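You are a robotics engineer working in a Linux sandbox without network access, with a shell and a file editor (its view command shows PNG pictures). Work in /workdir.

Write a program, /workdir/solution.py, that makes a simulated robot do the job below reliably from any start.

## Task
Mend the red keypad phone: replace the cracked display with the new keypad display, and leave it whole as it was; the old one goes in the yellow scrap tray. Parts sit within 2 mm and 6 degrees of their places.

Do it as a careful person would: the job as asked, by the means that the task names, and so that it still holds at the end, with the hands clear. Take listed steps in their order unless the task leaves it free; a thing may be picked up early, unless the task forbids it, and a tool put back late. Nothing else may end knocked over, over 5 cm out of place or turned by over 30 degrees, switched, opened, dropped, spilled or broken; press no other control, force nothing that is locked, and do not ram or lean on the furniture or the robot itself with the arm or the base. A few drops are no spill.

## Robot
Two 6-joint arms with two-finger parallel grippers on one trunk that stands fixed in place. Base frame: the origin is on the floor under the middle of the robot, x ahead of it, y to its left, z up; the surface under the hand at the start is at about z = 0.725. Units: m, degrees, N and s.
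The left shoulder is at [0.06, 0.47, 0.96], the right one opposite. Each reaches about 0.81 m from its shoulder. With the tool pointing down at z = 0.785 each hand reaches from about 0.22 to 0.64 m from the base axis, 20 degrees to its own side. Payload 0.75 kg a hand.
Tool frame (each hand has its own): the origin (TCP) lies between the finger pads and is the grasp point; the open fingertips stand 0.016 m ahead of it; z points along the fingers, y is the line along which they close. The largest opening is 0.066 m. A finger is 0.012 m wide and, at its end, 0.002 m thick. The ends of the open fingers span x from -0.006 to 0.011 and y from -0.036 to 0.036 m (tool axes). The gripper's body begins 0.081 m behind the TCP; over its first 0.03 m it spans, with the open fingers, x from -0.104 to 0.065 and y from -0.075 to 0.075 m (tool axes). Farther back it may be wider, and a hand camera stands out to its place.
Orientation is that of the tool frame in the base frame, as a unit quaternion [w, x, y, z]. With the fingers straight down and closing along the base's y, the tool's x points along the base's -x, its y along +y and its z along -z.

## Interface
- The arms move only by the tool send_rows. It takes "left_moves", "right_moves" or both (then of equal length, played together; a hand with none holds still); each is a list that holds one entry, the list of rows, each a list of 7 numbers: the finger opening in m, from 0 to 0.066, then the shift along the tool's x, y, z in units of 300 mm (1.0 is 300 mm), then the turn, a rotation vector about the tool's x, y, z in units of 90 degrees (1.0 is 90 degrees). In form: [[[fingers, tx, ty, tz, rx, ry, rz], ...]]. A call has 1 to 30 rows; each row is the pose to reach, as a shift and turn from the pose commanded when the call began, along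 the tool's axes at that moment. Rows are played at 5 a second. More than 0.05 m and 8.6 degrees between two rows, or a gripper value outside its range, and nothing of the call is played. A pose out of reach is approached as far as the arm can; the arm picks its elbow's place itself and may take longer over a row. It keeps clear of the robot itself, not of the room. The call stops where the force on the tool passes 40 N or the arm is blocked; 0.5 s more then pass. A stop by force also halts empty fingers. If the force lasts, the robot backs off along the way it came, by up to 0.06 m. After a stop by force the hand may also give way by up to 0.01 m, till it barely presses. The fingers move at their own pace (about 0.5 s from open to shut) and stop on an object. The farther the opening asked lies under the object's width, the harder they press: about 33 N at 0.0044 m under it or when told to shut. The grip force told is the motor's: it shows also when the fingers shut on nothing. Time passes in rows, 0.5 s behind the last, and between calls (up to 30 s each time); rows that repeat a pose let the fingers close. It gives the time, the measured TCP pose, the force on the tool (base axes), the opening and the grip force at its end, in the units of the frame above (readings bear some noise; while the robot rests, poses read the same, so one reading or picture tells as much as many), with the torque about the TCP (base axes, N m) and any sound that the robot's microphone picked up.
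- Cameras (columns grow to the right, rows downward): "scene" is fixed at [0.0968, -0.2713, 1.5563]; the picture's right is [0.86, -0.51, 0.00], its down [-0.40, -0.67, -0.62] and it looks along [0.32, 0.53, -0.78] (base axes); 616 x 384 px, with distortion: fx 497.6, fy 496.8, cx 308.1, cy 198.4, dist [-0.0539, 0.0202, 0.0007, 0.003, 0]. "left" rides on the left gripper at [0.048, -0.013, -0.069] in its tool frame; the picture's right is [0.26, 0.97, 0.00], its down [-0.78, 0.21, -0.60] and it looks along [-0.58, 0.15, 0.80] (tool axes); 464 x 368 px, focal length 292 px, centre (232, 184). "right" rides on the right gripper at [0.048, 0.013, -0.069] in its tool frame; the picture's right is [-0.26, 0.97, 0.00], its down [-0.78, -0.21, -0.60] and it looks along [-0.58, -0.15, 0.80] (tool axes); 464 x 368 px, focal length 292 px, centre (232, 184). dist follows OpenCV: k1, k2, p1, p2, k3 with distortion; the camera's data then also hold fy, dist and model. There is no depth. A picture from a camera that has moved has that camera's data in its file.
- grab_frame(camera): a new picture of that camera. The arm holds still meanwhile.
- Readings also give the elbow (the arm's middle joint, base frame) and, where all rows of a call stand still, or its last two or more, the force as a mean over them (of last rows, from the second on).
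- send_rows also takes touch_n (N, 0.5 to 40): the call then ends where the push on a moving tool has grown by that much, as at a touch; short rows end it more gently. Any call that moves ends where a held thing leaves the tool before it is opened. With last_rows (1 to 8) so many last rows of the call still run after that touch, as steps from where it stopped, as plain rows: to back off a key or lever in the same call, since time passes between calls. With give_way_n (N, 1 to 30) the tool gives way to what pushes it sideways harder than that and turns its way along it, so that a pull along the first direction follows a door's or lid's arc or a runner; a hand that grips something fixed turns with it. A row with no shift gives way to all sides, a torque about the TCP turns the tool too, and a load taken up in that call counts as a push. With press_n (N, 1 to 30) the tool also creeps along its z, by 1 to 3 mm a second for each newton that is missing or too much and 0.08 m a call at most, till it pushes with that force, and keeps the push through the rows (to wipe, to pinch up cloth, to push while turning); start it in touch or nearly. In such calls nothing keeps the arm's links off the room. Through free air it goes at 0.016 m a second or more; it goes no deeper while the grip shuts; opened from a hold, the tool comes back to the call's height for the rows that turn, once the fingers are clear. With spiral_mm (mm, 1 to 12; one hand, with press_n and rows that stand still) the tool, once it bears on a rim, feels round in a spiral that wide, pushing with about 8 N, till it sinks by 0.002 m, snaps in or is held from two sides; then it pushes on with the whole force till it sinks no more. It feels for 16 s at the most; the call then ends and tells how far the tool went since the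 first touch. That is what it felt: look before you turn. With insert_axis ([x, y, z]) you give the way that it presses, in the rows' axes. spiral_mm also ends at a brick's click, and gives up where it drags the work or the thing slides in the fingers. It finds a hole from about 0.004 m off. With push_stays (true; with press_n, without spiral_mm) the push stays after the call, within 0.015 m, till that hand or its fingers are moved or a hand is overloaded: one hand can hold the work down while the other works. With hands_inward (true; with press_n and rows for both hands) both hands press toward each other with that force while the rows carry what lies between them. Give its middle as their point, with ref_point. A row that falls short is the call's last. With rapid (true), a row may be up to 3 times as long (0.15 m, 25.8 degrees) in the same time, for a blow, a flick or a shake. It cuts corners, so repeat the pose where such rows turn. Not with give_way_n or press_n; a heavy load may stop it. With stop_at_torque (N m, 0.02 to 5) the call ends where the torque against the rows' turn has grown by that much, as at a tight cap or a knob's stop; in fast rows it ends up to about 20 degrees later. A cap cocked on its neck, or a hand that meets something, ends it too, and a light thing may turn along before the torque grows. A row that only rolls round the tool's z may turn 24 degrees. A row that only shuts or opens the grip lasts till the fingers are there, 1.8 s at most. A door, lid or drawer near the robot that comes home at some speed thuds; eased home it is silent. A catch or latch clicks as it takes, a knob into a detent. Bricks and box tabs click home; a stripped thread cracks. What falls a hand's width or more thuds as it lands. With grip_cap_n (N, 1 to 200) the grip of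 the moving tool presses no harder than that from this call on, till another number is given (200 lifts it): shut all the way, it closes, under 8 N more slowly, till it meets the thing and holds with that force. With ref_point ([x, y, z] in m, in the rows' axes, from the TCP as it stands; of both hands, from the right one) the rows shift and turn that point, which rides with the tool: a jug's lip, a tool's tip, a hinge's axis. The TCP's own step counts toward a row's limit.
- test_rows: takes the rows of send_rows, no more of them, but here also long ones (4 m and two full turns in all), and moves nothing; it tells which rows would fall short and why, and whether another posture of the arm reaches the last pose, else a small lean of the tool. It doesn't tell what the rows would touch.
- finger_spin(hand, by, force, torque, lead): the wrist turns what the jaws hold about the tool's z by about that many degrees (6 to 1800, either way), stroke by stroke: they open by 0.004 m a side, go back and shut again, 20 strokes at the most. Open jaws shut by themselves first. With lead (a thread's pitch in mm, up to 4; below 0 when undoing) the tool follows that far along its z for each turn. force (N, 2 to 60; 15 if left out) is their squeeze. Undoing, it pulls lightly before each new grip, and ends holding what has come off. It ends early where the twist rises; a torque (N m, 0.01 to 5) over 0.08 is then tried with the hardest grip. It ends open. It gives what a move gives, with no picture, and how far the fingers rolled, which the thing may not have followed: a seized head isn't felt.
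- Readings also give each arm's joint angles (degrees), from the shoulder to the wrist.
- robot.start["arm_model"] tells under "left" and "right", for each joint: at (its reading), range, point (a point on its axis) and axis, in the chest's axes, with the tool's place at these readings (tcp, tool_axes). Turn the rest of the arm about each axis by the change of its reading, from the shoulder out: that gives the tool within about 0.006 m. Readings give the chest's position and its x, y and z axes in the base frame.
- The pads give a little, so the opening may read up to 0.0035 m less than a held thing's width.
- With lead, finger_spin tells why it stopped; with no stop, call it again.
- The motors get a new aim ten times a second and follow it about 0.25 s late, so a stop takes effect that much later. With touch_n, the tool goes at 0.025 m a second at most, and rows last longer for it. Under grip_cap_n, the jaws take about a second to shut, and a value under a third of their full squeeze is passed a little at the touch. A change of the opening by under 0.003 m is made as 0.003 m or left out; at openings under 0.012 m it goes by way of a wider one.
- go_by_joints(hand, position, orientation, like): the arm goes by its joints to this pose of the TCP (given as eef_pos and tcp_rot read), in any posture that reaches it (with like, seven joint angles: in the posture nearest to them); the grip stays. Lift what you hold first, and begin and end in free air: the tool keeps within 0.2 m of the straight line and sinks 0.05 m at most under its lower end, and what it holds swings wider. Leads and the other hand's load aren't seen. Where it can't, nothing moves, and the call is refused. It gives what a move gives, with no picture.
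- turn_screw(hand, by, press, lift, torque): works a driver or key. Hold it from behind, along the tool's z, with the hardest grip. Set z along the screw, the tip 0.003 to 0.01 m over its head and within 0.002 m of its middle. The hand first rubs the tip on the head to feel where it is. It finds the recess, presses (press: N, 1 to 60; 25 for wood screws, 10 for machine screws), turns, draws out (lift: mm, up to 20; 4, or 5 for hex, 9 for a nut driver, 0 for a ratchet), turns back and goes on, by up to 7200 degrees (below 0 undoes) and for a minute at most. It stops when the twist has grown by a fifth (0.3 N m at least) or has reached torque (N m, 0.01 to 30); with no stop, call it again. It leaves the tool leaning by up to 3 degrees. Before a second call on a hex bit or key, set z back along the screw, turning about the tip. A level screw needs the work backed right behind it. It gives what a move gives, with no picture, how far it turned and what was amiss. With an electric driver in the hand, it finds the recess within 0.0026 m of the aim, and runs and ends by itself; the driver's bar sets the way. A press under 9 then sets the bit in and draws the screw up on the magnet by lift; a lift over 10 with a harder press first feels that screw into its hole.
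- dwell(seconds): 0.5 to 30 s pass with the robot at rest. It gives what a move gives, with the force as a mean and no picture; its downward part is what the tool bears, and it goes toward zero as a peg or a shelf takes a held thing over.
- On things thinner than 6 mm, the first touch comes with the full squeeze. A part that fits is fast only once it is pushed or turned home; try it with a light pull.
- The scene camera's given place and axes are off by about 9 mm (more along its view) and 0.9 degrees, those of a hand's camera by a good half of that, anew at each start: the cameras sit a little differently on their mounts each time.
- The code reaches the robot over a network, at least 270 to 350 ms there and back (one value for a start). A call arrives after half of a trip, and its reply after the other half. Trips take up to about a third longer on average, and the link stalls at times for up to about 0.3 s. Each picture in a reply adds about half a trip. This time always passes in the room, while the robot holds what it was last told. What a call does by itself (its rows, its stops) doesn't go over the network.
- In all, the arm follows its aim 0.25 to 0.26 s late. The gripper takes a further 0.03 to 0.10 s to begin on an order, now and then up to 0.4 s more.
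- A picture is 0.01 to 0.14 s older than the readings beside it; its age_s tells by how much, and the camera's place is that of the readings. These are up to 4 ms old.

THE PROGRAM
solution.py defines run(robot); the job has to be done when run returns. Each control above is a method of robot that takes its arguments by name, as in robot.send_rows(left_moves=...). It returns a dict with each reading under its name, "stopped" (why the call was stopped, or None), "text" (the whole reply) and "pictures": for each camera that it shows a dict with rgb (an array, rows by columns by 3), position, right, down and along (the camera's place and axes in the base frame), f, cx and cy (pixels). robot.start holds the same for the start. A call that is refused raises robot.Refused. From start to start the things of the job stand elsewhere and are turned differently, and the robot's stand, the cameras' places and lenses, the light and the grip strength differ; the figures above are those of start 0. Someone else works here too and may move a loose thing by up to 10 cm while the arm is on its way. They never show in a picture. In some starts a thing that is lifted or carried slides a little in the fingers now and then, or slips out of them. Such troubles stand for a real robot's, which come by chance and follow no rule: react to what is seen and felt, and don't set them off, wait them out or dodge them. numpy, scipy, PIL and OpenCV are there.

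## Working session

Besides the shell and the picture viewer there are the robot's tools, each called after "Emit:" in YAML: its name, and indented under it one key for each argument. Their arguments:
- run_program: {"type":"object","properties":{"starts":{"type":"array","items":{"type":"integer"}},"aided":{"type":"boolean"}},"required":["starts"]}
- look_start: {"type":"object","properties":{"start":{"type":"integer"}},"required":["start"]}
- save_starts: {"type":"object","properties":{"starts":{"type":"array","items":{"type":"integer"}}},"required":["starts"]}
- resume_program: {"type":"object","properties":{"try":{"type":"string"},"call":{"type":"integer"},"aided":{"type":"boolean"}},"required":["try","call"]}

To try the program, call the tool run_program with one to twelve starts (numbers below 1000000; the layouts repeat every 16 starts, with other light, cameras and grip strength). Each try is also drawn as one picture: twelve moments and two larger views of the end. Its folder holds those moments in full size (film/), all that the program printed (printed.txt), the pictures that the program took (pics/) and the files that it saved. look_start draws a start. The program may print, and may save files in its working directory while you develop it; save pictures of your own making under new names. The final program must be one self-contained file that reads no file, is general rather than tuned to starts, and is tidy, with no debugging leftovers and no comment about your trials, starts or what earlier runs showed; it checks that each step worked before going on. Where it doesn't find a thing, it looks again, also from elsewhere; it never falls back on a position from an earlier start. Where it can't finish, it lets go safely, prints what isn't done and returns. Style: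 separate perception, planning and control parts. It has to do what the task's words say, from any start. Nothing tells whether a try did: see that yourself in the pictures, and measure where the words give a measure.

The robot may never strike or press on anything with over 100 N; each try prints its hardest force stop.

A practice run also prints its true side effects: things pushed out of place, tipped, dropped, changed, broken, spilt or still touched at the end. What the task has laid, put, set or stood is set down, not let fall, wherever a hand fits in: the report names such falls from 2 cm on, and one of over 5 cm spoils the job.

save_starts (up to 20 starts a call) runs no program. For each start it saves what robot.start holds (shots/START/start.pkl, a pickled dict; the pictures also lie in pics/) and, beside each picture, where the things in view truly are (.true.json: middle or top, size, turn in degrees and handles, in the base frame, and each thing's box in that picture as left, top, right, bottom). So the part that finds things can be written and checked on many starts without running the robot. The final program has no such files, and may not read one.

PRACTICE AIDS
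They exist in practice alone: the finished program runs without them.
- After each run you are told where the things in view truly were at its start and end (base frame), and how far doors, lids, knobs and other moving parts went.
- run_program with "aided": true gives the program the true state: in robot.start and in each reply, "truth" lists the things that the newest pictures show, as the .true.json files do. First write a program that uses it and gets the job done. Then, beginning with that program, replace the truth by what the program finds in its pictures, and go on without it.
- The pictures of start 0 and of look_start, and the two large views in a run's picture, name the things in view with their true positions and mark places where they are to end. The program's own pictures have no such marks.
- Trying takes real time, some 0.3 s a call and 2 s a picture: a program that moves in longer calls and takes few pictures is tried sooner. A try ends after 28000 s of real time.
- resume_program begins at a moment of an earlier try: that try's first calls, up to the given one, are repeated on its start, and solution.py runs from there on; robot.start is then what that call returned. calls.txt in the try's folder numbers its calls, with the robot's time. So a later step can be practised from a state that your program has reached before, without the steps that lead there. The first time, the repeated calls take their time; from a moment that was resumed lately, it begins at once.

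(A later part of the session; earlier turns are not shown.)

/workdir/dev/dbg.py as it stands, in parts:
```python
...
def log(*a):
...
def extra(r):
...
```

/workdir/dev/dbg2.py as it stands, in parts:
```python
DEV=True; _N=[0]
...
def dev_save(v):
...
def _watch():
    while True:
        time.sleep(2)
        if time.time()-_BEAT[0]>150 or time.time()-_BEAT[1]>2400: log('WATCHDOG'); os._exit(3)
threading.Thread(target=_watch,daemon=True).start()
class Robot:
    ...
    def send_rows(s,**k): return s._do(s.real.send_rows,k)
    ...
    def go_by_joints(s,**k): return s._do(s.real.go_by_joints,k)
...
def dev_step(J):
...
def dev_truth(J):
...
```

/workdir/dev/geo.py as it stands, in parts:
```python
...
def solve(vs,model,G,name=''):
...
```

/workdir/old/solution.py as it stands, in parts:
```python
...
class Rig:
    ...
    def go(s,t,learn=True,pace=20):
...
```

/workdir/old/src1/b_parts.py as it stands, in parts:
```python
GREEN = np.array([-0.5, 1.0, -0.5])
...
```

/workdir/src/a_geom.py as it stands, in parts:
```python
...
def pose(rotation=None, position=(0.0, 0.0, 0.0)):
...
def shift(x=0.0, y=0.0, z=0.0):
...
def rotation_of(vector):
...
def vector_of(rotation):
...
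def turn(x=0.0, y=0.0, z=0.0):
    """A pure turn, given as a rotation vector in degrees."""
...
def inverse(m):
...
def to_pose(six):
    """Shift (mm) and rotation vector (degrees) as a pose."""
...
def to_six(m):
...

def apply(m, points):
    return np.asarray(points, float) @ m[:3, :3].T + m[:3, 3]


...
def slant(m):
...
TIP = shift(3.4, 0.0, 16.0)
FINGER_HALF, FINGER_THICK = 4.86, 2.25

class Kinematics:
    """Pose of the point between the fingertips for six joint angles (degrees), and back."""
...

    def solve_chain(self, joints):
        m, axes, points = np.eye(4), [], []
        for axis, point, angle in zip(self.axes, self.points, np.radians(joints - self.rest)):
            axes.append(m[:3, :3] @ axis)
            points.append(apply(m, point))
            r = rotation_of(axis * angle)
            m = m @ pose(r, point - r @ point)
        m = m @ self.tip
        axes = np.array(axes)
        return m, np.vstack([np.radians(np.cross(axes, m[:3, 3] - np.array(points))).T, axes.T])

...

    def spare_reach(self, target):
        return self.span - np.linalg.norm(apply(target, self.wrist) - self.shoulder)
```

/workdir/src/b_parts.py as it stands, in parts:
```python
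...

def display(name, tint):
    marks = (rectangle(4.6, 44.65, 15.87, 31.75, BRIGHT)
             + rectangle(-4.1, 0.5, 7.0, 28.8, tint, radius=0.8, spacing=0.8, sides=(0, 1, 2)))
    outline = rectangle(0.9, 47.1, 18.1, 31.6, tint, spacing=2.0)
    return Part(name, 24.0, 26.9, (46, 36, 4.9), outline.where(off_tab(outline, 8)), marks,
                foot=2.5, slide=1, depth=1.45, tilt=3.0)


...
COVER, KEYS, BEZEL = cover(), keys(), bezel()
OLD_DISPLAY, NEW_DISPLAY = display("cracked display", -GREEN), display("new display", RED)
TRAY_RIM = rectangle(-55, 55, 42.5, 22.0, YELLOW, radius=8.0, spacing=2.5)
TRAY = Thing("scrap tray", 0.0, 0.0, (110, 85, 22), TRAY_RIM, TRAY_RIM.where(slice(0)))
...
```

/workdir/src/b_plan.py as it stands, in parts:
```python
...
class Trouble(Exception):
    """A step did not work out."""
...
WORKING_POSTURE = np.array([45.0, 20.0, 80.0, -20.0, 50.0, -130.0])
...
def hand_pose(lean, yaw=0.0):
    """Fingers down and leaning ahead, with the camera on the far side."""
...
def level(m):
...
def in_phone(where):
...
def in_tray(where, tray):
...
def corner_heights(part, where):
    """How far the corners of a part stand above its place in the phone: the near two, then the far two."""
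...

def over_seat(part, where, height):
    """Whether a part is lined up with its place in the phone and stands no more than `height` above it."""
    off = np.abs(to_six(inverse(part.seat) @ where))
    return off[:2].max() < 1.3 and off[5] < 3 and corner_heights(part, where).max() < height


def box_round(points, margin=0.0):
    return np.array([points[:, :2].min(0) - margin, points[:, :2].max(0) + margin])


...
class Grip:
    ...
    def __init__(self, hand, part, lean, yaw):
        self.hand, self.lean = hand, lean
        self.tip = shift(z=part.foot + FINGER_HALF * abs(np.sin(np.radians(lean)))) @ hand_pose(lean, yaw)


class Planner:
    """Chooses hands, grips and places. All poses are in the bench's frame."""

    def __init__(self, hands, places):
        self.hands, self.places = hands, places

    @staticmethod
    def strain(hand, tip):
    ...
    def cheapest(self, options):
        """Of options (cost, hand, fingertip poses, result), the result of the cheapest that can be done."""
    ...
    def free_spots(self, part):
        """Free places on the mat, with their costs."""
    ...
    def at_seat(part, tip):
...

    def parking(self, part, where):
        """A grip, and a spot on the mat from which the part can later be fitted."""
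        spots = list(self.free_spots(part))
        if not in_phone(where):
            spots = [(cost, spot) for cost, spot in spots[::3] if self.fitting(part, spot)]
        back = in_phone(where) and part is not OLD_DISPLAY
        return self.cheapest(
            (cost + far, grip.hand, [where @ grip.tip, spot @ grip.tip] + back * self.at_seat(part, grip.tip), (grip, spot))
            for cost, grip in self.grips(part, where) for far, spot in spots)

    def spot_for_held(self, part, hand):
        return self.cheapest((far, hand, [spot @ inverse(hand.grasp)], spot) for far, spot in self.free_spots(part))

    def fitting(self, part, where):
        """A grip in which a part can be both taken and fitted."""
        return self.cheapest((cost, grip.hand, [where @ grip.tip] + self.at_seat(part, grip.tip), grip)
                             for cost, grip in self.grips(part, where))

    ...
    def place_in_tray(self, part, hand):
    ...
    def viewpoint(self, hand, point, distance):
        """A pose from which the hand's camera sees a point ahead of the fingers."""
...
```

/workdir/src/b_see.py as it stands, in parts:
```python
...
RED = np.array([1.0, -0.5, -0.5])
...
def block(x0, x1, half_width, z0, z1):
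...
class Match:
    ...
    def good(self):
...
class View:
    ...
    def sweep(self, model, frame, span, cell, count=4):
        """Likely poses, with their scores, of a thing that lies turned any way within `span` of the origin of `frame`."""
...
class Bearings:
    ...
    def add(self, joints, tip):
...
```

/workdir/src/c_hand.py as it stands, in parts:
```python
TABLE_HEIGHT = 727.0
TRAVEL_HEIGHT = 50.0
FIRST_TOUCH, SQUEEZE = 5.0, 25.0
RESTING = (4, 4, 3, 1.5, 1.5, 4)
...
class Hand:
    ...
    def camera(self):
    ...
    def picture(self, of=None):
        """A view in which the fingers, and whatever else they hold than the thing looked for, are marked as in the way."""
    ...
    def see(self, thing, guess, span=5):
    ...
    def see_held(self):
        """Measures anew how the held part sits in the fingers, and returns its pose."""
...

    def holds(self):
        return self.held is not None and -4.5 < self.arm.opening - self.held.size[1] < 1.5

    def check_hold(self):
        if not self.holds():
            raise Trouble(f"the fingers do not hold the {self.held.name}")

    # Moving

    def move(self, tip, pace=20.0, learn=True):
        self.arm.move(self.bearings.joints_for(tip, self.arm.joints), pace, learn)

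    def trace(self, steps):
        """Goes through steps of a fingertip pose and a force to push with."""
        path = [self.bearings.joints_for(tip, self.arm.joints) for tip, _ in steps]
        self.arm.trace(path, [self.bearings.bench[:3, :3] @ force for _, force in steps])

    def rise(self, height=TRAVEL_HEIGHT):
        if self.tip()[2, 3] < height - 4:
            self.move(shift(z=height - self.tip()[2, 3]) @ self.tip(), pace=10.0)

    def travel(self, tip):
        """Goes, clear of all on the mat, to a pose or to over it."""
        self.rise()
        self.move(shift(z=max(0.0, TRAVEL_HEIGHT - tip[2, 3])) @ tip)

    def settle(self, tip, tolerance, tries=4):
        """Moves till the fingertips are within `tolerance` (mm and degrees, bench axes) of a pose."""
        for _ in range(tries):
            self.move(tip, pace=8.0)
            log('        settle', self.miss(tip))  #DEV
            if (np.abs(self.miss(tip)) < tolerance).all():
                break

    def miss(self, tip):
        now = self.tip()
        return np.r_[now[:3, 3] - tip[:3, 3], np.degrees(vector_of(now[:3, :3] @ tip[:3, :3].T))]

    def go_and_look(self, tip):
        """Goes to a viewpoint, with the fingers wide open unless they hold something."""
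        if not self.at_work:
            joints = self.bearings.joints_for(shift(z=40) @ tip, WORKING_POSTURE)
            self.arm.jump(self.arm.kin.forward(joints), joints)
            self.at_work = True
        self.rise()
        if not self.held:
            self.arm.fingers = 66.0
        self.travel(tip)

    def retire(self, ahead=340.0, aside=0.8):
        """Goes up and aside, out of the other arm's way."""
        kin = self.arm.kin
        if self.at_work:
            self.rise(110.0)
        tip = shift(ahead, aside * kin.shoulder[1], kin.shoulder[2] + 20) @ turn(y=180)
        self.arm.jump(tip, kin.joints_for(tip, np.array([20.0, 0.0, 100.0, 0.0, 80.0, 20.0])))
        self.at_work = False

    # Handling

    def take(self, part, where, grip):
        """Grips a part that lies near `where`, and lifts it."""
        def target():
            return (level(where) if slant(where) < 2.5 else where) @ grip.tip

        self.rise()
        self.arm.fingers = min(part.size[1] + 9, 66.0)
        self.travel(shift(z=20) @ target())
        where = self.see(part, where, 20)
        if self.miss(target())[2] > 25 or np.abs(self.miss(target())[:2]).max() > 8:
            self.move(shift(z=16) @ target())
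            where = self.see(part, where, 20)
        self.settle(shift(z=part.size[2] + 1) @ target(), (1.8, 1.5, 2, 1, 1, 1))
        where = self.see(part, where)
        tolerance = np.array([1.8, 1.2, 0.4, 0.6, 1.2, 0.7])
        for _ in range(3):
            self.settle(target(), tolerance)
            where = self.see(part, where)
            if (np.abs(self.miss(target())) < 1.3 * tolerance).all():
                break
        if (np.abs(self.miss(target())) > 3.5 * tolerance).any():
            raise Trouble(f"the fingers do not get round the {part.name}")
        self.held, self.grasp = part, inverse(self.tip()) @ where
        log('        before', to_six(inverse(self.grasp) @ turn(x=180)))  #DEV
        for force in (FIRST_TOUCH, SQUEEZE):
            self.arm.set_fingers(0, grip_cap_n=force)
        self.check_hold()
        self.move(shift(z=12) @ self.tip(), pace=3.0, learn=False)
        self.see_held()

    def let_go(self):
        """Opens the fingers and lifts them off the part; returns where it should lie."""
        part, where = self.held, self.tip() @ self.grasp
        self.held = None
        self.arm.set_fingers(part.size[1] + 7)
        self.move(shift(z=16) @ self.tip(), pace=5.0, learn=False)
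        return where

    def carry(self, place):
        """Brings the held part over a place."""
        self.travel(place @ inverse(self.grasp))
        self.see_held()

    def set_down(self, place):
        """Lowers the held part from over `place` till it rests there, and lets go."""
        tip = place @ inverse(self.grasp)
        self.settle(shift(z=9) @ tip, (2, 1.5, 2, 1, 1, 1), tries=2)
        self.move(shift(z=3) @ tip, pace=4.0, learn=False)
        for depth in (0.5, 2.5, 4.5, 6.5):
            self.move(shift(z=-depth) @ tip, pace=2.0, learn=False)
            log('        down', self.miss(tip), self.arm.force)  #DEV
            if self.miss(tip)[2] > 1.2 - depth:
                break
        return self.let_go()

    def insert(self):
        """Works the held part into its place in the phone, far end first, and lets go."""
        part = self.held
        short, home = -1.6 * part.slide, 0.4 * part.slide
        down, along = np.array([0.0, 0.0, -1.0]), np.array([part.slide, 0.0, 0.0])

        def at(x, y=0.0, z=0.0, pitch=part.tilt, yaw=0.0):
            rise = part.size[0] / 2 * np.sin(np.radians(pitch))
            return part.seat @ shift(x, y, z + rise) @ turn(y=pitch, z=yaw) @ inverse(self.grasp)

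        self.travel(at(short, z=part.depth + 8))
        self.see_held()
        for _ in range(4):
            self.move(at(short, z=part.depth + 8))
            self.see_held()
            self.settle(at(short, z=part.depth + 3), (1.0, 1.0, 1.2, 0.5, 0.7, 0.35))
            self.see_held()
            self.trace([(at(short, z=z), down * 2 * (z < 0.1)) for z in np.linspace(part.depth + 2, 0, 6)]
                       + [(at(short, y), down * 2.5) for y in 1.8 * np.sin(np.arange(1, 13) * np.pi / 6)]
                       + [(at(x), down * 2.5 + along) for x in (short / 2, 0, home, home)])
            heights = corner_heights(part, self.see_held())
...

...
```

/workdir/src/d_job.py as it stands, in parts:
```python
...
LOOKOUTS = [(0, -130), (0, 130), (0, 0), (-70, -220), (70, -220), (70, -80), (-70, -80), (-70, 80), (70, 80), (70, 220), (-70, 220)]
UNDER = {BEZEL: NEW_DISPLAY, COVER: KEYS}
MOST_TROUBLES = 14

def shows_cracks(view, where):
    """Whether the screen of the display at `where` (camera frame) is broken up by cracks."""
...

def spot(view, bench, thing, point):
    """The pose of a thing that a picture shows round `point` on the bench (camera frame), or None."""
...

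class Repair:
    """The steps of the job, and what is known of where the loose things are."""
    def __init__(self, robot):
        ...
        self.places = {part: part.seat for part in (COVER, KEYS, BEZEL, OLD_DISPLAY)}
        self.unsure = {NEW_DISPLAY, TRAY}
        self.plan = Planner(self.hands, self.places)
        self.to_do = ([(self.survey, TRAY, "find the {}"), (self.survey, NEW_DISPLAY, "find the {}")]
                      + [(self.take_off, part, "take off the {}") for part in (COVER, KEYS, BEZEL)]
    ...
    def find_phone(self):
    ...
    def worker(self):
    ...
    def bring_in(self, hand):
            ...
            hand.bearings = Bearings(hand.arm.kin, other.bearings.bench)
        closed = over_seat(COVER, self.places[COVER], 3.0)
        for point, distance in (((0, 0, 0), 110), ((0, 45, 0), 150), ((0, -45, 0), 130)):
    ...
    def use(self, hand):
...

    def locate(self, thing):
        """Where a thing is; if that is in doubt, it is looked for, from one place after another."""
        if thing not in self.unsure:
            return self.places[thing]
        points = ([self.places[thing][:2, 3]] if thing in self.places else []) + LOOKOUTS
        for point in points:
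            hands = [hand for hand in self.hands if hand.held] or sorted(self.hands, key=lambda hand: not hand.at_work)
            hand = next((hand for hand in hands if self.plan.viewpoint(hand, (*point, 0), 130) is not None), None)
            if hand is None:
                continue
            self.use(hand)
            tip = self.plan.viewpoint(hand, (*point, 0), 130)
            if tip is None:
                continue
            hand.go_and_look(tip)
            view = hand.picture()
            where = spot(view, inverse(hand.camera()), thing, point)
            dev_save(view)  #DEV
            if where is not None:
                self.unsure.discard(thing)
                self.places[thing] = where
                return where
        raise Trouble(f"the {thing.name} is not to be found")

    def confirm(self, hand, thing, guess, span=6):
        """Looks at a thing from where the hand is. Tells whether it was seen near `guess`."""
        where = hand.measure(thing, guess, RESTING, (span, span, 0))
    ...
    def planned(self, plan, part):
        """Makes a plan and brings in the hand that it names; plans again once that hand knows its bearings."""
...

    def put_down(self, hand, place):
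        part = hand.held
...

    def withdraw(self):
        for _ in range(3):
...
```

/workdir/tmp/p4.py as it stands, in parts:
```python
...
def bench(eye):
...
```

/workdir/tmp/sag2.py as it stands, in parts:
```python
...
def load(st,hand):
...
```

```bash
cd /workdir
python3 - <<'EOF'
import re
p='/workdir/src/a_geom.py'; s=open(p).read()
a=s.index('    def solve_chain(self, joints):'); b=s.index('    def spare_reach')
s=s[:a]+'''    def chain(self, joints):
        """The fingertips' pose, and each joint's axis and a point on it."""
        m, axes, points = np.eye(4), [], []
        for axis, point, angle in zip(self.axes, self.points, np.radians(joints - self.rest)):
            axes.append(m[:3, :3] @ axis)
            points.append(apply(m, point))
            r = rotation_of(axis * angle)
            m = m @ pose(r, point - r @ point)
        return m @ self.tip, np.array(axes), np.array(points)

    def forward(self, joints):
        return self.chain(joints)[0]

    def joints_for(self, target, near):
        joints = np.array(near, float)
        for _ in range(60):
            m, axes, points = self.chain(joints)
            miss = gap(target, m)
            if np.abs(miss).max() < 1e-4:
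                break
            jac = np.vstack([np.radians(np.cross(axes, m[:3, 3] - points)).T, axes.T])
            step = np.linalg.solve(jac.T @ jac + 1e-4 * np.eye(6), jac.T @ miss)
            joints += step * min(1.0, 12.0 / np.abs(step).max())
        return joints

    def torques(self, joints, force):
        """The joints' torques (N m) for a force (N) at the fingertips."""
        tip, axes, points = self.chain(joints)
        return (axes * np.cross(tip[:3, 3] - points, force)).sum(1) / 1000

    def loads(self, joints):
        """How much of the arm's own weight (kg m) each joint bears."""
        tip, axes, points = self.chain(joints)
        masses = ((0.7, points[2], 2), (0.8, points[4], 4), (1.0, apply(tip, (0, 0, -130)), 6))
        return sum((np.arange(6) < borne_by) * (axes * np.cross(place - points, (0, 0, -mass))).sum(1)
                   for mass, place, borne_by in masses) / 1000

'''+s[b:]
s=s.replace('''def apply(m, points):''','''def gap(a, b):
    """How far pose `a` is shifted (mm) and turned (degrees) from `b`, along the axes in which both are given."""
    return np.r_[a[:3, 3] - b[:3, 3], np.degrees(vector_of(a[:3, :3] @ b[:3, :3].T))]


def apply(m, points):''')
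open(p,'w').write(s)

p='/workdir/src/b_parts.py'; s=open(p).read()
s=s.replace('def display(name, tint):','def display(name):').replace('28.8, tint, radius','28.8, -GREEN, radius').replace('31.6, tint, spacing','31.6, -GREEN, spacing')
s=s.replace('display("cracked display", -GREEN), display("new display", RED)','display("cracked display"), display("new display")')
s=s.replace('foot=2.5, slide=1, depth=1.45','foot=2.3, slide=1, depth=1.45')
open(p,'w').write(s)
EOF
cat > src/c_arm.py <<'EOF'


# ----------------------------------------------------------------- control

class Arm:
    """Moves one arm in the frame of its own readings, making up for its soft joints.

    A joint hangs off its command by as much as its load makes it sag, and its friction
    lets it follow only once the command is a further way (the slack) beyond that.
    """

    SAG = np.array([0.0, 1.15, 1.1, 4.0, 1.2, 0.0])  # degrees for each kg m
    SLACK = np.array([0.3, 0.19, 0.44, 0.17, 0.14, 0.31])  # degrees
    LOADED_SLACK = np.array([0.0, 0.56, 0.0, 0.0, 0.0, 0.0])  # degrees for each kg m
    STIFFNESS = np.array([1.0, 4.1, 3.0, 0.6, 1.6, 0.5])  # N m for each degree

    def __init__(self, robot, name):
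        self.robot, self.name = robot, name
        self.kin = Kinematics(robot.start, name)
        self.fingers = WIDE_OPEN
        self.snaps = 0
        self.take_reading(robot.start)
        self.command, self.doubt = self.tip, 10.0
        self.rest()

    def rest(self):
        self.aim, self.sense = self.joints, np.zeros(6)

    def take_reading(self, reply):
        w, x, y, z = reply[self.name + "_tcp_rot"]
        tool = pose(Rotation.from_quat([x, y, z, w]).as_matrix(), np.array(reply[self.name + "_eef_pos"]) * 1000)
        self.tip = tool @ TIP
        self.joints = self.kin.joints_for(self.tip, np.array(reply[self.name + "_joint angles"])[self.kin.moving])
        self.opening = reply[self.name + "_opening"] * 1000
        self.snaps += any(line.startswith("heard") and "snap" in line for line in reply["text"].splitlines())
        self.force = np.array(reply[self.name + "_ft_force"]); self.reply = reply  #DEV
        if extra(reply) and reply["time_s"] > 0: log('      TEXT', extra(reply))  #DEV

    def command_for(self, joints, sense=0.0, force=(0.0, 0.0, 0.0)):
        """The pose to command for the joints to reach these angles, each moving the way that `sense` tells."""
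        loads = self.kin.loads(joints)
        slack = self.SLACK + self.LOADED_SLACK * np.abs(loads)
        push = self.kin.torques(joints, force) / self.STIFFNESS
        return self.kin.forward(joints - self.SAG * loads + sense * slack + push)

    def play(self, tips, **options):
        """Plays one row for each commanded pose of the fingertips."""
        back = TIP @ inverse(self.command)
        sixes = [to_six(back @ tip @ inverse(TIP)) for tip in tips]
        rows = [[self.fingers / 1000, *(six[:3] / 300).tolist(), *(six[3:] / 90).tolist()] for six in sixes]
        try:
            reply = self.robot.send_rows(**{self.name + "_moves": [rows]}, **options)
        except self.robot.Refused as refusal:
            raise Trouble(f"a move was refused ({refusal})") from refusal
        self.take_reading(reply)
        self.command = tips[-1]
        if reply["stopped"] or "out of reach" in reply["text"]:
            self.command, self.doubt = self.tip, 10.0
            self.rest()
            released = self.fingers > 0 and "left the tool" in reply["text"]
            if not released:
                raise Trouble(f"a move ended early ({reply['stopped'] or 'out of reach'})")

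    def set_fingers(self, opening, **options):
        self.fingers = min(float(opening), WIDE_OPEN)
        self.play([self.command] * 3, **options)

    def relax(self):
        """Takes off whatever the arm pushes with."""
        self.play([self.command_for(self.joints)] * 2)
        self.rest()

    def jump(self, tip, like):
        """Goes through free air by the joints, into the posture nearest to `like`."""
        tool = tip @ inverse(TIP)
        x, y, z, w = Rotation.from_matrix(tool[:3, :3]).as_quat().tolist()
        try:
            reply = self.robot.go_by_joints(hand=self.name, position=(tool[:3, 3] / 1000).tolist(),
                                            orientation=[w, x, y, z], like=np.insert(like, 2, 0.0).tolist())
        except self.robot.Refused as refusal:
            raise Trouble(f"a move was refused ({refusal})") from refusal
        self.take_reading(reply)
        self.command, self.doubt = tip, 0.1
        self.rest()

    def move(self, goal, pace, free):
        """Goes straight to the joint angles `goal` and ends with every joint in the middle of its slack.

        What a move that ends in free air misses by tells how far the commanded pose is mistaken.
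        """
        last, start, end = self.joints, self.kin.forward(self.joints), self.kin.forward(goal)
        sense = np.sign(goal - last) * (np.abs(goal - last) > 0.03)
        way = to_six(inverse(start) @ end)
        count = int(np.clip(np.ceil(max(np.linalg.norm(way[:3]) / pace, np.linalg.norm(way[3:]) / 4.5)), 1, 28))
        tips = []
        for k in range(1, count + 1):
            joints = self.kin.joints_for(start @ to_pose(way * k / count), last)
            if count > 1:
                sense = np.clip((joints - last) / 0.05, -1, 1)
            tips.append(self.command_for(joints, sense))
            last = joints
        tips += [tips[-1], self.command_for(goal)]
        self.play(tips)
        self.rest()
        if free and self.command is tips[-1]:
            gain, most = self.doubt / (1 + self.doubt), 2 * (1 + self.doubt)
            self.command = self.command @ to_pose(gain * np.clip(to_six(inverse(end) @ self.tip), -most, most))
            self.doubt = gain + 0.02

    def trace(self, path, forces):
        """Goes through a path of joint angles while it pushes with the given forces (N, base axes)."""
        tips = []
        for joints, force in zip(path, forces):
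            self.sense = np.clip(self.sense + (joints - self.aim) / 0.04, -1, 1)
            self.aim = joints
            tips.append(self.command_for(joints, self.sense, force))
        self.play(tips)
EOF
sed -i 's/^FINGER_HALF, FINGER_THICK = 4.86, 2.25/FINGER_HALF, FINGER_THICK, WIDE_OPEN = 4.86, 2.25, 66.0/' src/a_geom.py; grep -n "WIDE_OPEN" src/a_geom.py; grep -h "TEXT" runs/032_start13/log.txt | sort | uniq -c | cut -c1-260
```

```text
88:FINGER_HALF, FINGER_THICK, WIDE_OPEN = 4.86, 2.25, 66.0
      2       TEXT ['heard: pop']
      1       TEXT ['heard: thud']
      1       TEXT ['stops so far: 1, the hardest at 42 N', 'stopped in row 3 (left hand): the force on the tool passed its limit at 42 N (the readings are from after the stop); the commanded pose is now the measured one']
     75       TEXT ['stops so far: 1, the hardest at 42 N']
      1       TEXT ['stops so far: 2, the hardest at 42 N', 'stopped in row 3 (left hand): the force on the tool passed its limit at 42 N (the readings are from after the stop); the commanded pose is now the measured one']
     45       TEXT ['stops so far: 2, the hardest at 42 N']
```

```bash
cd /workdir; python3 - <<'EOF'
p='/workdir/src/b_parts.py'; s=open(p).read()
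s=s.replace('YELLOW, radius=8.0, spacing=2.5)','YELLOW, radius=8.0)')
open(p,'w').write(s)

p='/workdir/src/b_plan.py'; s=open(p).read()
a=s.index('def over_seat'); b=s.index('def box_round')
s=s[:a]+'''def height_over_seat(part, where, flush=0.0):
    """How far a part's highest corner stands above `flush`; infinite unless the part is lined up with its place."""
    off = np.abs(to_six(inverse(part.seat) @ where))
    return (corner_heights(part, where) - flush).max() if off[:2].max() < 1.5 and off[5] < 4 else np.inf


'''+s[b:]
s=s.replace('''@ hand_pose(lean, yaw)

''','''@ hand_pose(lean, yaw)

    def on(self, where):
        """The pose of the fingertips on a part that lies at `where`."""
        return (level(where) if slant(where) < 2.5 else where) @ self.tip

''')
a=s.index('    def parking('); b=s.index('    def fitting(')
s=s[:a]+'''    def parking(self, part, where):
        """A grip, and a spot on the mat from which the part can later be taken where it has to go."""
        onward = self.scrapping if part is OLD_DISPLAY else self.fitting
        back = in_phone(where) and part is not OLD_DISPLAY
        grips, spots = list(self.grips(part, where)), list(self.free_spots(part))
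        while True:
            plan = self.cheapest(
                (cost + far, grip.hand, [where @ grip.tip, spot @ grip.tip] + back * self.at_seat(part, grip.tip), (grip, spot))
                for cost, grip in grips for far, spot in spots)
            note = self.note  #DEV
            if plan is None or onward(part, plan[1]):
                self.note = note  #DEV
                return plan
            spots = [(far, spot) for far, spot in spots if np.linalg.norm((spot - plan[1])[:2, 3]) > 30]

'''+s[b:]
s=s.replace('''        self.hands, self.places = hands, places
''','''        self.hands, self.places = hands, places
        self.note = ()  #DEV
''')
open(p,'w').write(s)

p='/workdir/src/c_hand.py'; s=open(p).read()
s=s.replace('TRAVEL_HEIGHT = 50.0','TRAVEL_HEIGHT = 45.0')
a=s.index('    # Moving'); 
s=s[:a]+'''    # Moving

    def move(self, tip, pace=20.0, free=True):
        self.arm.move(self.bearings.joints_for(tip, self.arm.joints), pace, free)

    def trace(self, steps):
        """Goes through steps of a fingertip pose and a force to push with."""
        path = [self.bearings.joints_for(tip, self.arm.joints) for tip, _ in steps]
        self.arm.trace(path, [self.bearings.bench[:3, :3] @ force for _, force in steps])

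    def lowest(self, tip):
        """The height of the lowest point of the fingers and of what they hold, with the fingertips at `tip`."""
        points = block(-FINGER_HALF, FINGER_HALF, self.arm.opening / 2, 0.0, 0.0)
        if self.held:
            points = np.vstack([points, apply(self.grasp, self.held.corners)])
        return apply(tip, points)[:, 2].min()

    def rise(self, height=TRAVEL_HEIGHT, pace=8.0):
        """Goes straight up till the fingers and what they hold are at a height."""
        goal = shift(z=height - self.lowest(self.tip())) @ self.tip()
        for _ in range(5):
            if self.lowest(self.tip()) > height - 3:
                return
            self.move(goal, pace)
            log('        rise', gap(self.tip(), goal))  #DEV
        raise Trouble(f"the {self.name} hand does not come up")

    def travel(self, tip):
        """Goes, clear of all on the mat, to a pose or to over it."""
        self.rise()
        goal = shift(z=max(0.0, TRAVEL_HEIGHT - self.lowest(tip))) @ tip
        self.move(goal)
        log('        travel', gap(self.tip(), goal))  #DEV

    def settle(self, tip, tolerance, tries=6):
        """Moves till the fingertips are within `tolerance` (mm and degrees, bench axes) of a pose, or held up."""
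        held_up = 0
        for _ in range(tries):
            self.move(tip, pace=8.0)
            miss = gap(self.tip(), tip)
            log('        settle', miss)  #DEV
            held_up = held_up + 1 if miss[2] > 2.5 else 0
            if (np.abs(miss) < tolerance).all() or held_up == 2:
                break

    def go_and_look(self, tip):
        """Goes to a viewpoint, with the fingers wide open."""
        if not self.at_work:
            joints = self.bearings.joints_for(shift(z=40) @ tip, WORKING_POSTURE)
            self.arm.jump(self.arm.kin.forward(joints), joints)
            self.at_work = True
        self.rise()
        self.arm.fingers = WIDE_OPEN
        self.travel(tip)

    def retire(self, ahead=340.0, aside=0.8):
        """Goes up and aside, out of the other arm's way."""
        kin = self.arm.kin
        if self.at_work:
            self.rise(110.0, pace=20.0)
        tip = shift(ahead, aside * kin.shoulder[1], kin.shoulder[2] + 20) @ turn(y=180)
        self.arm.jump(tip, kin.joints_for(tip, RETIRED_POSTURE))
        self.at_work = False

    # Handling

    def hover(self, part, where, grip):
        """Brings the open fingers over a part that lies near `where`; returns its pose."""
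        self.rise()
        self.arm.fingers = min(part.size[1] + 9, WIDE_OPEN)
        self.travel(shift(z=HOVER) @ grip.on(where))
        where = self.see(part, where, 20)
        off = np.abs(gap(self.tip(), shift(z=HOVER) @ grip.on(where)))
        if off[:3].max() > 6 or off[3:].max() > 4:
            self.move(shift(z=HOVER) @ grip.on(where), pace=10.0)
            where = self.see(part, where, 20)
        return where

    def take(self, part, where, grip):
        """Grips the part over which the hand hovers, and lifts it."""
        self.settle(shift(z=part.size[2] + 2) @ grip.on(where), (2, 1.8, 2, 1, 1, 1))
        where = self.see(part, where)
        for _ in range(3):
            self.settle(grip.on(where), GRIP_TOLERANCE, tries=8)
            where = self.see(part, where)
            off = (np.abs(gap(self.tip(), grip.on(where))) / GRIP_TOLERANCE).max()
            if off < 1.3 or off > 6:
                break
        if off > 3:
            raise Trouble(f"the fingers do not get round the {part.name}")
        self.held, self.grasp = part, inverse(self.tip()) @ where
        log('        before', to_six(inverse(self.grasp) @ turn(x=180)))  #DEV
        for force in (FIRST_TOUCH, SQUEEZE):
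            self.arm.set_fingers(0, grip_cap_n=force)
        self.check_hold()
        self.rise(self.lowest(self.tip()) + 13, pace=3.0)
        self.see_held()

    def let_go(self):
        """Opens the fingers and lifts them off the part; returns where it should lie."""
        part, where = self.held, self.tip() @ self.grasp
        self.arm.relax()
        self.held = None
        self.arm.set_fingers(part.size[1] + 7)
        self.rise(self.lowest(self.tip()) + HOVER, pace=5.0)
        return where

    def carry(self, place):
        """Brings the held part over a place."""
        self.travel(place @ inverse(self.grasp))
        self.see_held()

    def set_down(self, place):
        """Lowers the held part from over `place` till it rests there, and lets go."""
        tip = place @ inverse(self.grasp)
        self.settle(shift(z=10) @ tip, (2, 1.5, 2, 1, 1, 1), tries=2)
        self.move(shift(z=3) @ tip, pace=4.0, free=False)
        for depth in (1, 3, 5, 7):
            self.move(shift(z=-depth) @ tip, pace=2.0, free=False)
            log('        down', gap(self.tip(), tip), self.arm.force)  #DEV
            if gap(self.tip(), tip)[2] > 1.5 - depth:
                break
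        return self.let_go()

    def insert(self, flush):
        """Works the held part into its place in the phone, far end first, and lets go.

        It is set down tilted and short of its place, swept from side to side till that end
        drops between the walls, slid home and laid flat.
        """
        part = self.held
        short, home = -1.6 * part.slide, 0.4 * part.slide
        down, along = np.array([0.0, 0.0, -1.0]), np.array([part.slide, 0.0, 0.0])

        def at(x, y=0.0, z=0.0, pitch=part.tilt, yaw=0.0):
            rise = part.size[0] / 2 * np.sin(np.radians(pitch))
            return part.seat @ shift(x, y, z + rise) @ turn(y=pitch, z=yaw) @ inverse(self.grasp)

        self.travel(at(short, z=part.depth + 8))
        self.see_held()
        for _ in range(4):
            self.move(at(short, z=part.depth + 8), pace=8.0)
            self.see_held()
            self.settle(at(short, z=part.depth + 3), (1.0, 1.0, 1.2, 0.5, 0.7, 0.35))
            self.see_held()
            self.trace([(at(short, z=z), down * 2 * (z < 0.1)) for z in np.linspace(part.depth + 2, 0, 6)]
                       + [(at(short, y), down * 2.5) for y in 1.8 * np.sin(np.arange(1, 13) * np.pi / 6)]
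                       + [(at(x), down * 2.5 + along) for x in (short / 2, 0, home, home)])
            heights = corner_heights(part, self.see_held()) - flush
            log('      tilted', heights)  #DEV
            if heights[2:].max() < 0.6 * part.depth:
                break
        pitches = np.r_[np.linspace(part.tilt, 0, 13)[1:], np.zeros(5)]
        self.trace([(at(home, 0.5 * np.sin(i * np.pi / 2), 0.0, pitch, 0.4 * np.sin(i * np.pi / 3)), down * 4 + along)
                    for i, pitch in enumerate(pitches)])
        log('      flat', corner_heights(part, self.see_held()) - flush)  #DEV
        return self.let_go()

    def press(self, part, where, grip):
        """Pushes a part home with a fingertip on each of its sides. Tells whether it snapped."""
        corner = np.clip(grip.lean / 4, -1, 1) * FINGER_HALF * grip.tip[0, 0]
        touch = level(where) @ shift(corner, 0, part.size[2] - part.foot) @ grip.tip
        self.arm.fingers = 2 * part.rails - FINGER_THICK
        self.move(shift(z=10) @ touch)
        self.settle(shift(z=3.5) @ touch, (1.5, 0.8, 1.5, 0.7, 1.5, 1.5))
        snaps = self.arm.snaps
        self.trace([(shift(z=z) @ touch, np.zeros(3)) for z in (2, 1, 0)])
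        for force in (8, 14, 19, 24, 28):
            self.trace([(shift(z=-0.6) @ touch, np.array([0, 0, -force * share])) for share in (0.8, 1, 1)])
            log('      press', force, self.arm.force, gap(self.tip(), touch))  #DEV
            if self.arm.snaps > snaps:
                break
        self.rise(self.lowest(touch) + HOVER, pace=5.0)
        return self.arm.snaps > snaps
'''
s=s.replace('''FIRST_TOUCH, SQUEEZE''','''HOVER = 16.0
GRIP_TOLERANCE = np.array([1.8, 1.2, 0.4, 0.6, 1.2, 0.7])
RETIRED_POSTURE = np.array([20.0, 0.0, 100.0, 0.0, 80.0, 20.0])
FIRST_TOUCH, SQUEEZE''',1)
open(p,'w').write(s)

p='/workdir/src/d_job.py'; s=open(p).read()
s=s.replace('MOST_TROUBLES = 14','FLUSH, UNSNAPPED = 0.7, 2.2\nMOST_TROUBLES = 14\nMOST_TROUBLES = 4  #DEV')
a=s.index('def spot('); b=s.index('class Repair')
s=s[:a]+'''def spot(view, bench, thing, point, others):
    """The pose of a thing that a picture shows round `point` on the bench (camera frame), or None.

    What lies at the places of the `others` is not taken for it.
    """
    frames = [(shift(*point, 0 if thing is TRAY else 3), 150)]
    if thing is not TRAY and abs(point[1]) < 70:
        frames += [(shift(z=28), 60), (shift(z=12), 80)]
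    matches = [view.fit(thing.edges, start, (5, 5, 1.5 if thing is TRAY else 6, 2, 2, 5), (6, 4, 3, 3))
               for frame, span in frames for start, score in view.sweep(thing.edges, bench @ frame, span, 2.0) if score > 0.35]
    log('   spot', view.name, thing.name, [(to_six(inverse(bench) @ m.pose).round(), '%.2f %.2f' % (m.share, m.whole)) for m in matches if m.good()])  #DEV
    matches = [m for m in matches if m.good() and m.share > 0.75 and m.whole > 0.5
               and not any(np.linalg.norm((inverse(bench) @ m.pose - other)[:2, 3]) < 12 for other in others)
               and not any(rival.whole > m.whole and np.linalg.norm((rival.pose - m.pose)[:3, 3]) < 25 for rival in matches)]
    if thing in (OLD_DISPLAY, NEW_DISPLAY):
        matches = [m for m in matches if shows_cracks(view, m.pose) == (thing is OLD_DISPLAY)]
    return inverse(bench) @ max(matches, key=lambda m: m.whole).pose if matches else None


'''+s[b:]
s=s.replace('''        self.unsure = {NEW_DISPLAY, TRAY}
''','''        self.unsure = {NEW_DISPLAY, TRAY}
        self.flush = {}
''')
s=s.replace("closed = over_seat(COVER, self.places[COVER], 3.0)","closed = height_over_seat(COVER, self.places[COVER]) < 3")
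a=s.index('    def locate('); b=s.index('    def confirm(')
s=s[:a]+'''    def locate(self, thing):
        """Where a thing is; if that is in doubt, it is looked for, from one place after another."""
        if thing not in self.unsure:
            return self.places[thing]
        others = [where for other, where in self.places.items()
                  if other not in self.unsure and TRAY not in (thing, other) and not in_phone(where)]
        for point in ([self.places[thing][:2, 3]] if thing in self.places else []) + LOOKOUTS:
            hands = sorted(self.hands, key=lambda hand: not hand.at_work)
            hand = next((hand for hand in hands if self.plan.viewpoint(hand, (*point, 0), 130) is not None), None)
            if hand is None:
                continue
            self.use(hand)
            tip = self.plan.viewpoint(hand, (*point, 0), 130)
            if tip is None:
                continue
            hand.go_and_look(tip)
            view = hand.picture()
            where = spot(view, inverse(hand.camera()), thing, point, others)
            dev_save(view)  #DEV
            if where is not None:
                self.unsure.discard(thing)
                self.places[thing] = where
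                return where
        raise Trouble(f"the {thing.name} is not to be found")

'''+s[b:]
a=s.index('    def put_down(')
s=s[:a]+'''    def hover(self, part, grip):
        """Looks at a part from just over it. The first look in the phone tells how it reads when it is home."""
        where = self.places[part] = grip.hand.hover(part, self.places[part], grip)
        if part is not NEW_DISPLAY and height_over_seat(part, where) < 1.4:
            self.flush.setdefault(part, corner_heights(part, where))
        return where

    def flush_of(self, part):
        return self.flush.get(OLD_DISPLAY if part is NEW_DISPLAY else part, 0.3)

    def height(self, part):
        return height_over_seat(part, self.places[part], self.flush_of(part))

    def put_down(self, hand, place):
        part = hand.held
        if not self.confirm(hand, part, hand.set_down(place), 8):
            raise Trouble(f"the {part.name} is not where it was set down")

    def park(self, part):
        """Sets a part down on a free spot of the mat."""
        plan = self.planned(self.plan.parking, part)
        if plan is None:
            raise Trouble(f"no hand can lay the {part.name} aside")
        grip, place = plan
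        log('PARK', part.name, grip.hand.name, grip.lean, place[:2, 3], *self.plan.note)  #DEV
        grip.hand.take(part, self.hover(part, grip), grip)
        grip.hand.carry(place)
        self.put_down(grip.hand, place)

    def pick_up(self, part, plan):
        """Takes a part in the grip that `plan` gives; where there is none, by way of the mat."""
        grip = self.planned(plan, part)
        if grip is None:
            self.park(part)
            grip = self.planned(plan, part)
        if grip is None:
            raise Trouble(f"no hand can take the {part.name} where it has to go")
        log('PICK', part.name, grip.hand.name, grip.lean, *self.plan.note)  #DEV
        grip.hand.take(part, self.hover(part, grip), grip)
        return grip

    def inspect(self, part):
        """Takes a close look at a part in the phone; returns the grip in which the hand stands over it."""
        grip = self.planned(self.plan.fitting, part)
        if grip is None:
            raise Trouble(f"no hand reaches the {part.name}")
        self.hover(part, grip)
        return grip

    # The steps: each looks at how things stand and does what is left, so it can be taken again

    def survey(self, thing):
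        if not self.worker():
            self.find_phone()
        self.locate(thing)

    def take_off(self, part):
        where = self.locate(part)
        if where[2, 3] > 3 or slant(where) > 3:
            self.park(part)

    def scrap(self, part):
        if in_tray(self.locate(part), self.locate(TRAY)):
            return
        hand = self.pick_up(part, self.plan.scrapping).hand
        place = self.plan.place_in_tray(part, hand)
        for _ in range(2):
            if place is None:
                raise Trouble(f"the {part.name} cannot be laid in the tray from this grip")
            hand.carry(place)
            if not self.confirm(hand, TRAY, self.places[TRAY], 12):
                raise Trouble("the scrap tray is not where it was")
            aimed, place = place, self.plan.place_in_tray(part, hand)
            if place is not None and np.abs(gap(place, aimed)).max() < 15:
                break
        self.put_down(hand, aimed if place is None else place)
        self.confirm(hand, TRAY, self.places[TRAY], 12)
        if not in_tray(self.places[part], self.locate(TRAY)):
            raise Trouble(f"the {part.name} is not in the tray")

    def fit(self, part):
        """Puts a part in the phone. One that only seems to stand high is left to the next snap to decide."""
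        if UNDER.get(part) in self.unsure:
            self.take_off(part)
            self.fit(UNDER[part])
        grip = self.inspect(part) if in_phone(self.locate(part)) else None
        for _ in range(3):
            if self.height(part) < (UNSNAPPED if part.rails else FLUSH):
                break
            grip = self.pick_up(part, self.plan.fitting)
            self.places[part] = grip.hand.see(part, grip.hand.insert(self.flush_of(part)))
            log('      released', corner_heights(part, self.places[part]) - self.flush_of(part), 'flush', self.flush_of(part))  #DEV
        allowed = UNSNAPPED
        if part.rails and self.height(part) < UNSNAPPED:
            allowed = 1.5 * FLUSH if grip.hand.press(part, self.places[part], grip) else FLUSH
            self.places[part] = grip.hand.see(part, self.places[part])
            log('      pressed', allowed, corner_heights(part, self.places[part]) - self.flush_of(part))  #DEV
        if self.height(part) > allowed:
            if part.rails:
                self.unsure.add(UNDER[part])
            raise Trouble(f"the {part.name} does not go home")

    # Keeping at it

    def unload(self):
        """Frees the working hand: puts what it still holds back where it took it, and rises."""
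        hand = self.worker()
        if hand and hand.held:
            part = hand.held
            self.unsure.add(part)
            if hand.holds():
                hand.travel(self.places[part] @ inverse(hand.grasp))
                self.places[part] = hand.set_down(self.places[part])
            else:
                self.places[part] = hand.let_go()
        if hand:
            hand.rise()

    def carry_out(self):
        troubles = 0
        while self.to_do and troubles <= MOST_TROUBLES:
            step, thing, _ = self.to_do[0]
            dev_step(self)  #DEV
            try:
                self.unload()
                step(thing)
                self.to_do.pop(0)
            except Trouble as trouble:
                print(f"trouble: {trouble}")
                log('TROUBLE', trouble); dev_truth(self)  #DEV
                troubles += 1
                self.unsure.add(thing)

'''+s[s.index('    def withdraw('):]
open(p,'w').write(s)
EOF
sed -i 's/_BEAT\[1\]>2400/_BEAT[1]>1900/' dev/dbg2.py
cat > dev/final.sh <<'EOF'
#!/bin/sh
# builds the stripped program into $1 (default solution.py)
cd /workdir; out=${1:-solution.py}
cat src/a_geom.py src/b_see.py src/b_parts.py src/b_plan.py src/c_arm.py src/c_hand.py src/d_job.py | grep -v '#DEV' | sed 's/#FINAL //' > $out
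python3 -m py_compile $out; python3 -m pyflakes $out 2>/dev/null; wc -l $out
EOF
chmod +x dev/final.sh; dev/final.sh tmp/final.py; dev/build.sh dev/m0.py; grep -n "over_seat\|solve_chain\|\.miss(" solution.py | grep -v height_over
```

```text
1353 tmp/final.py
```

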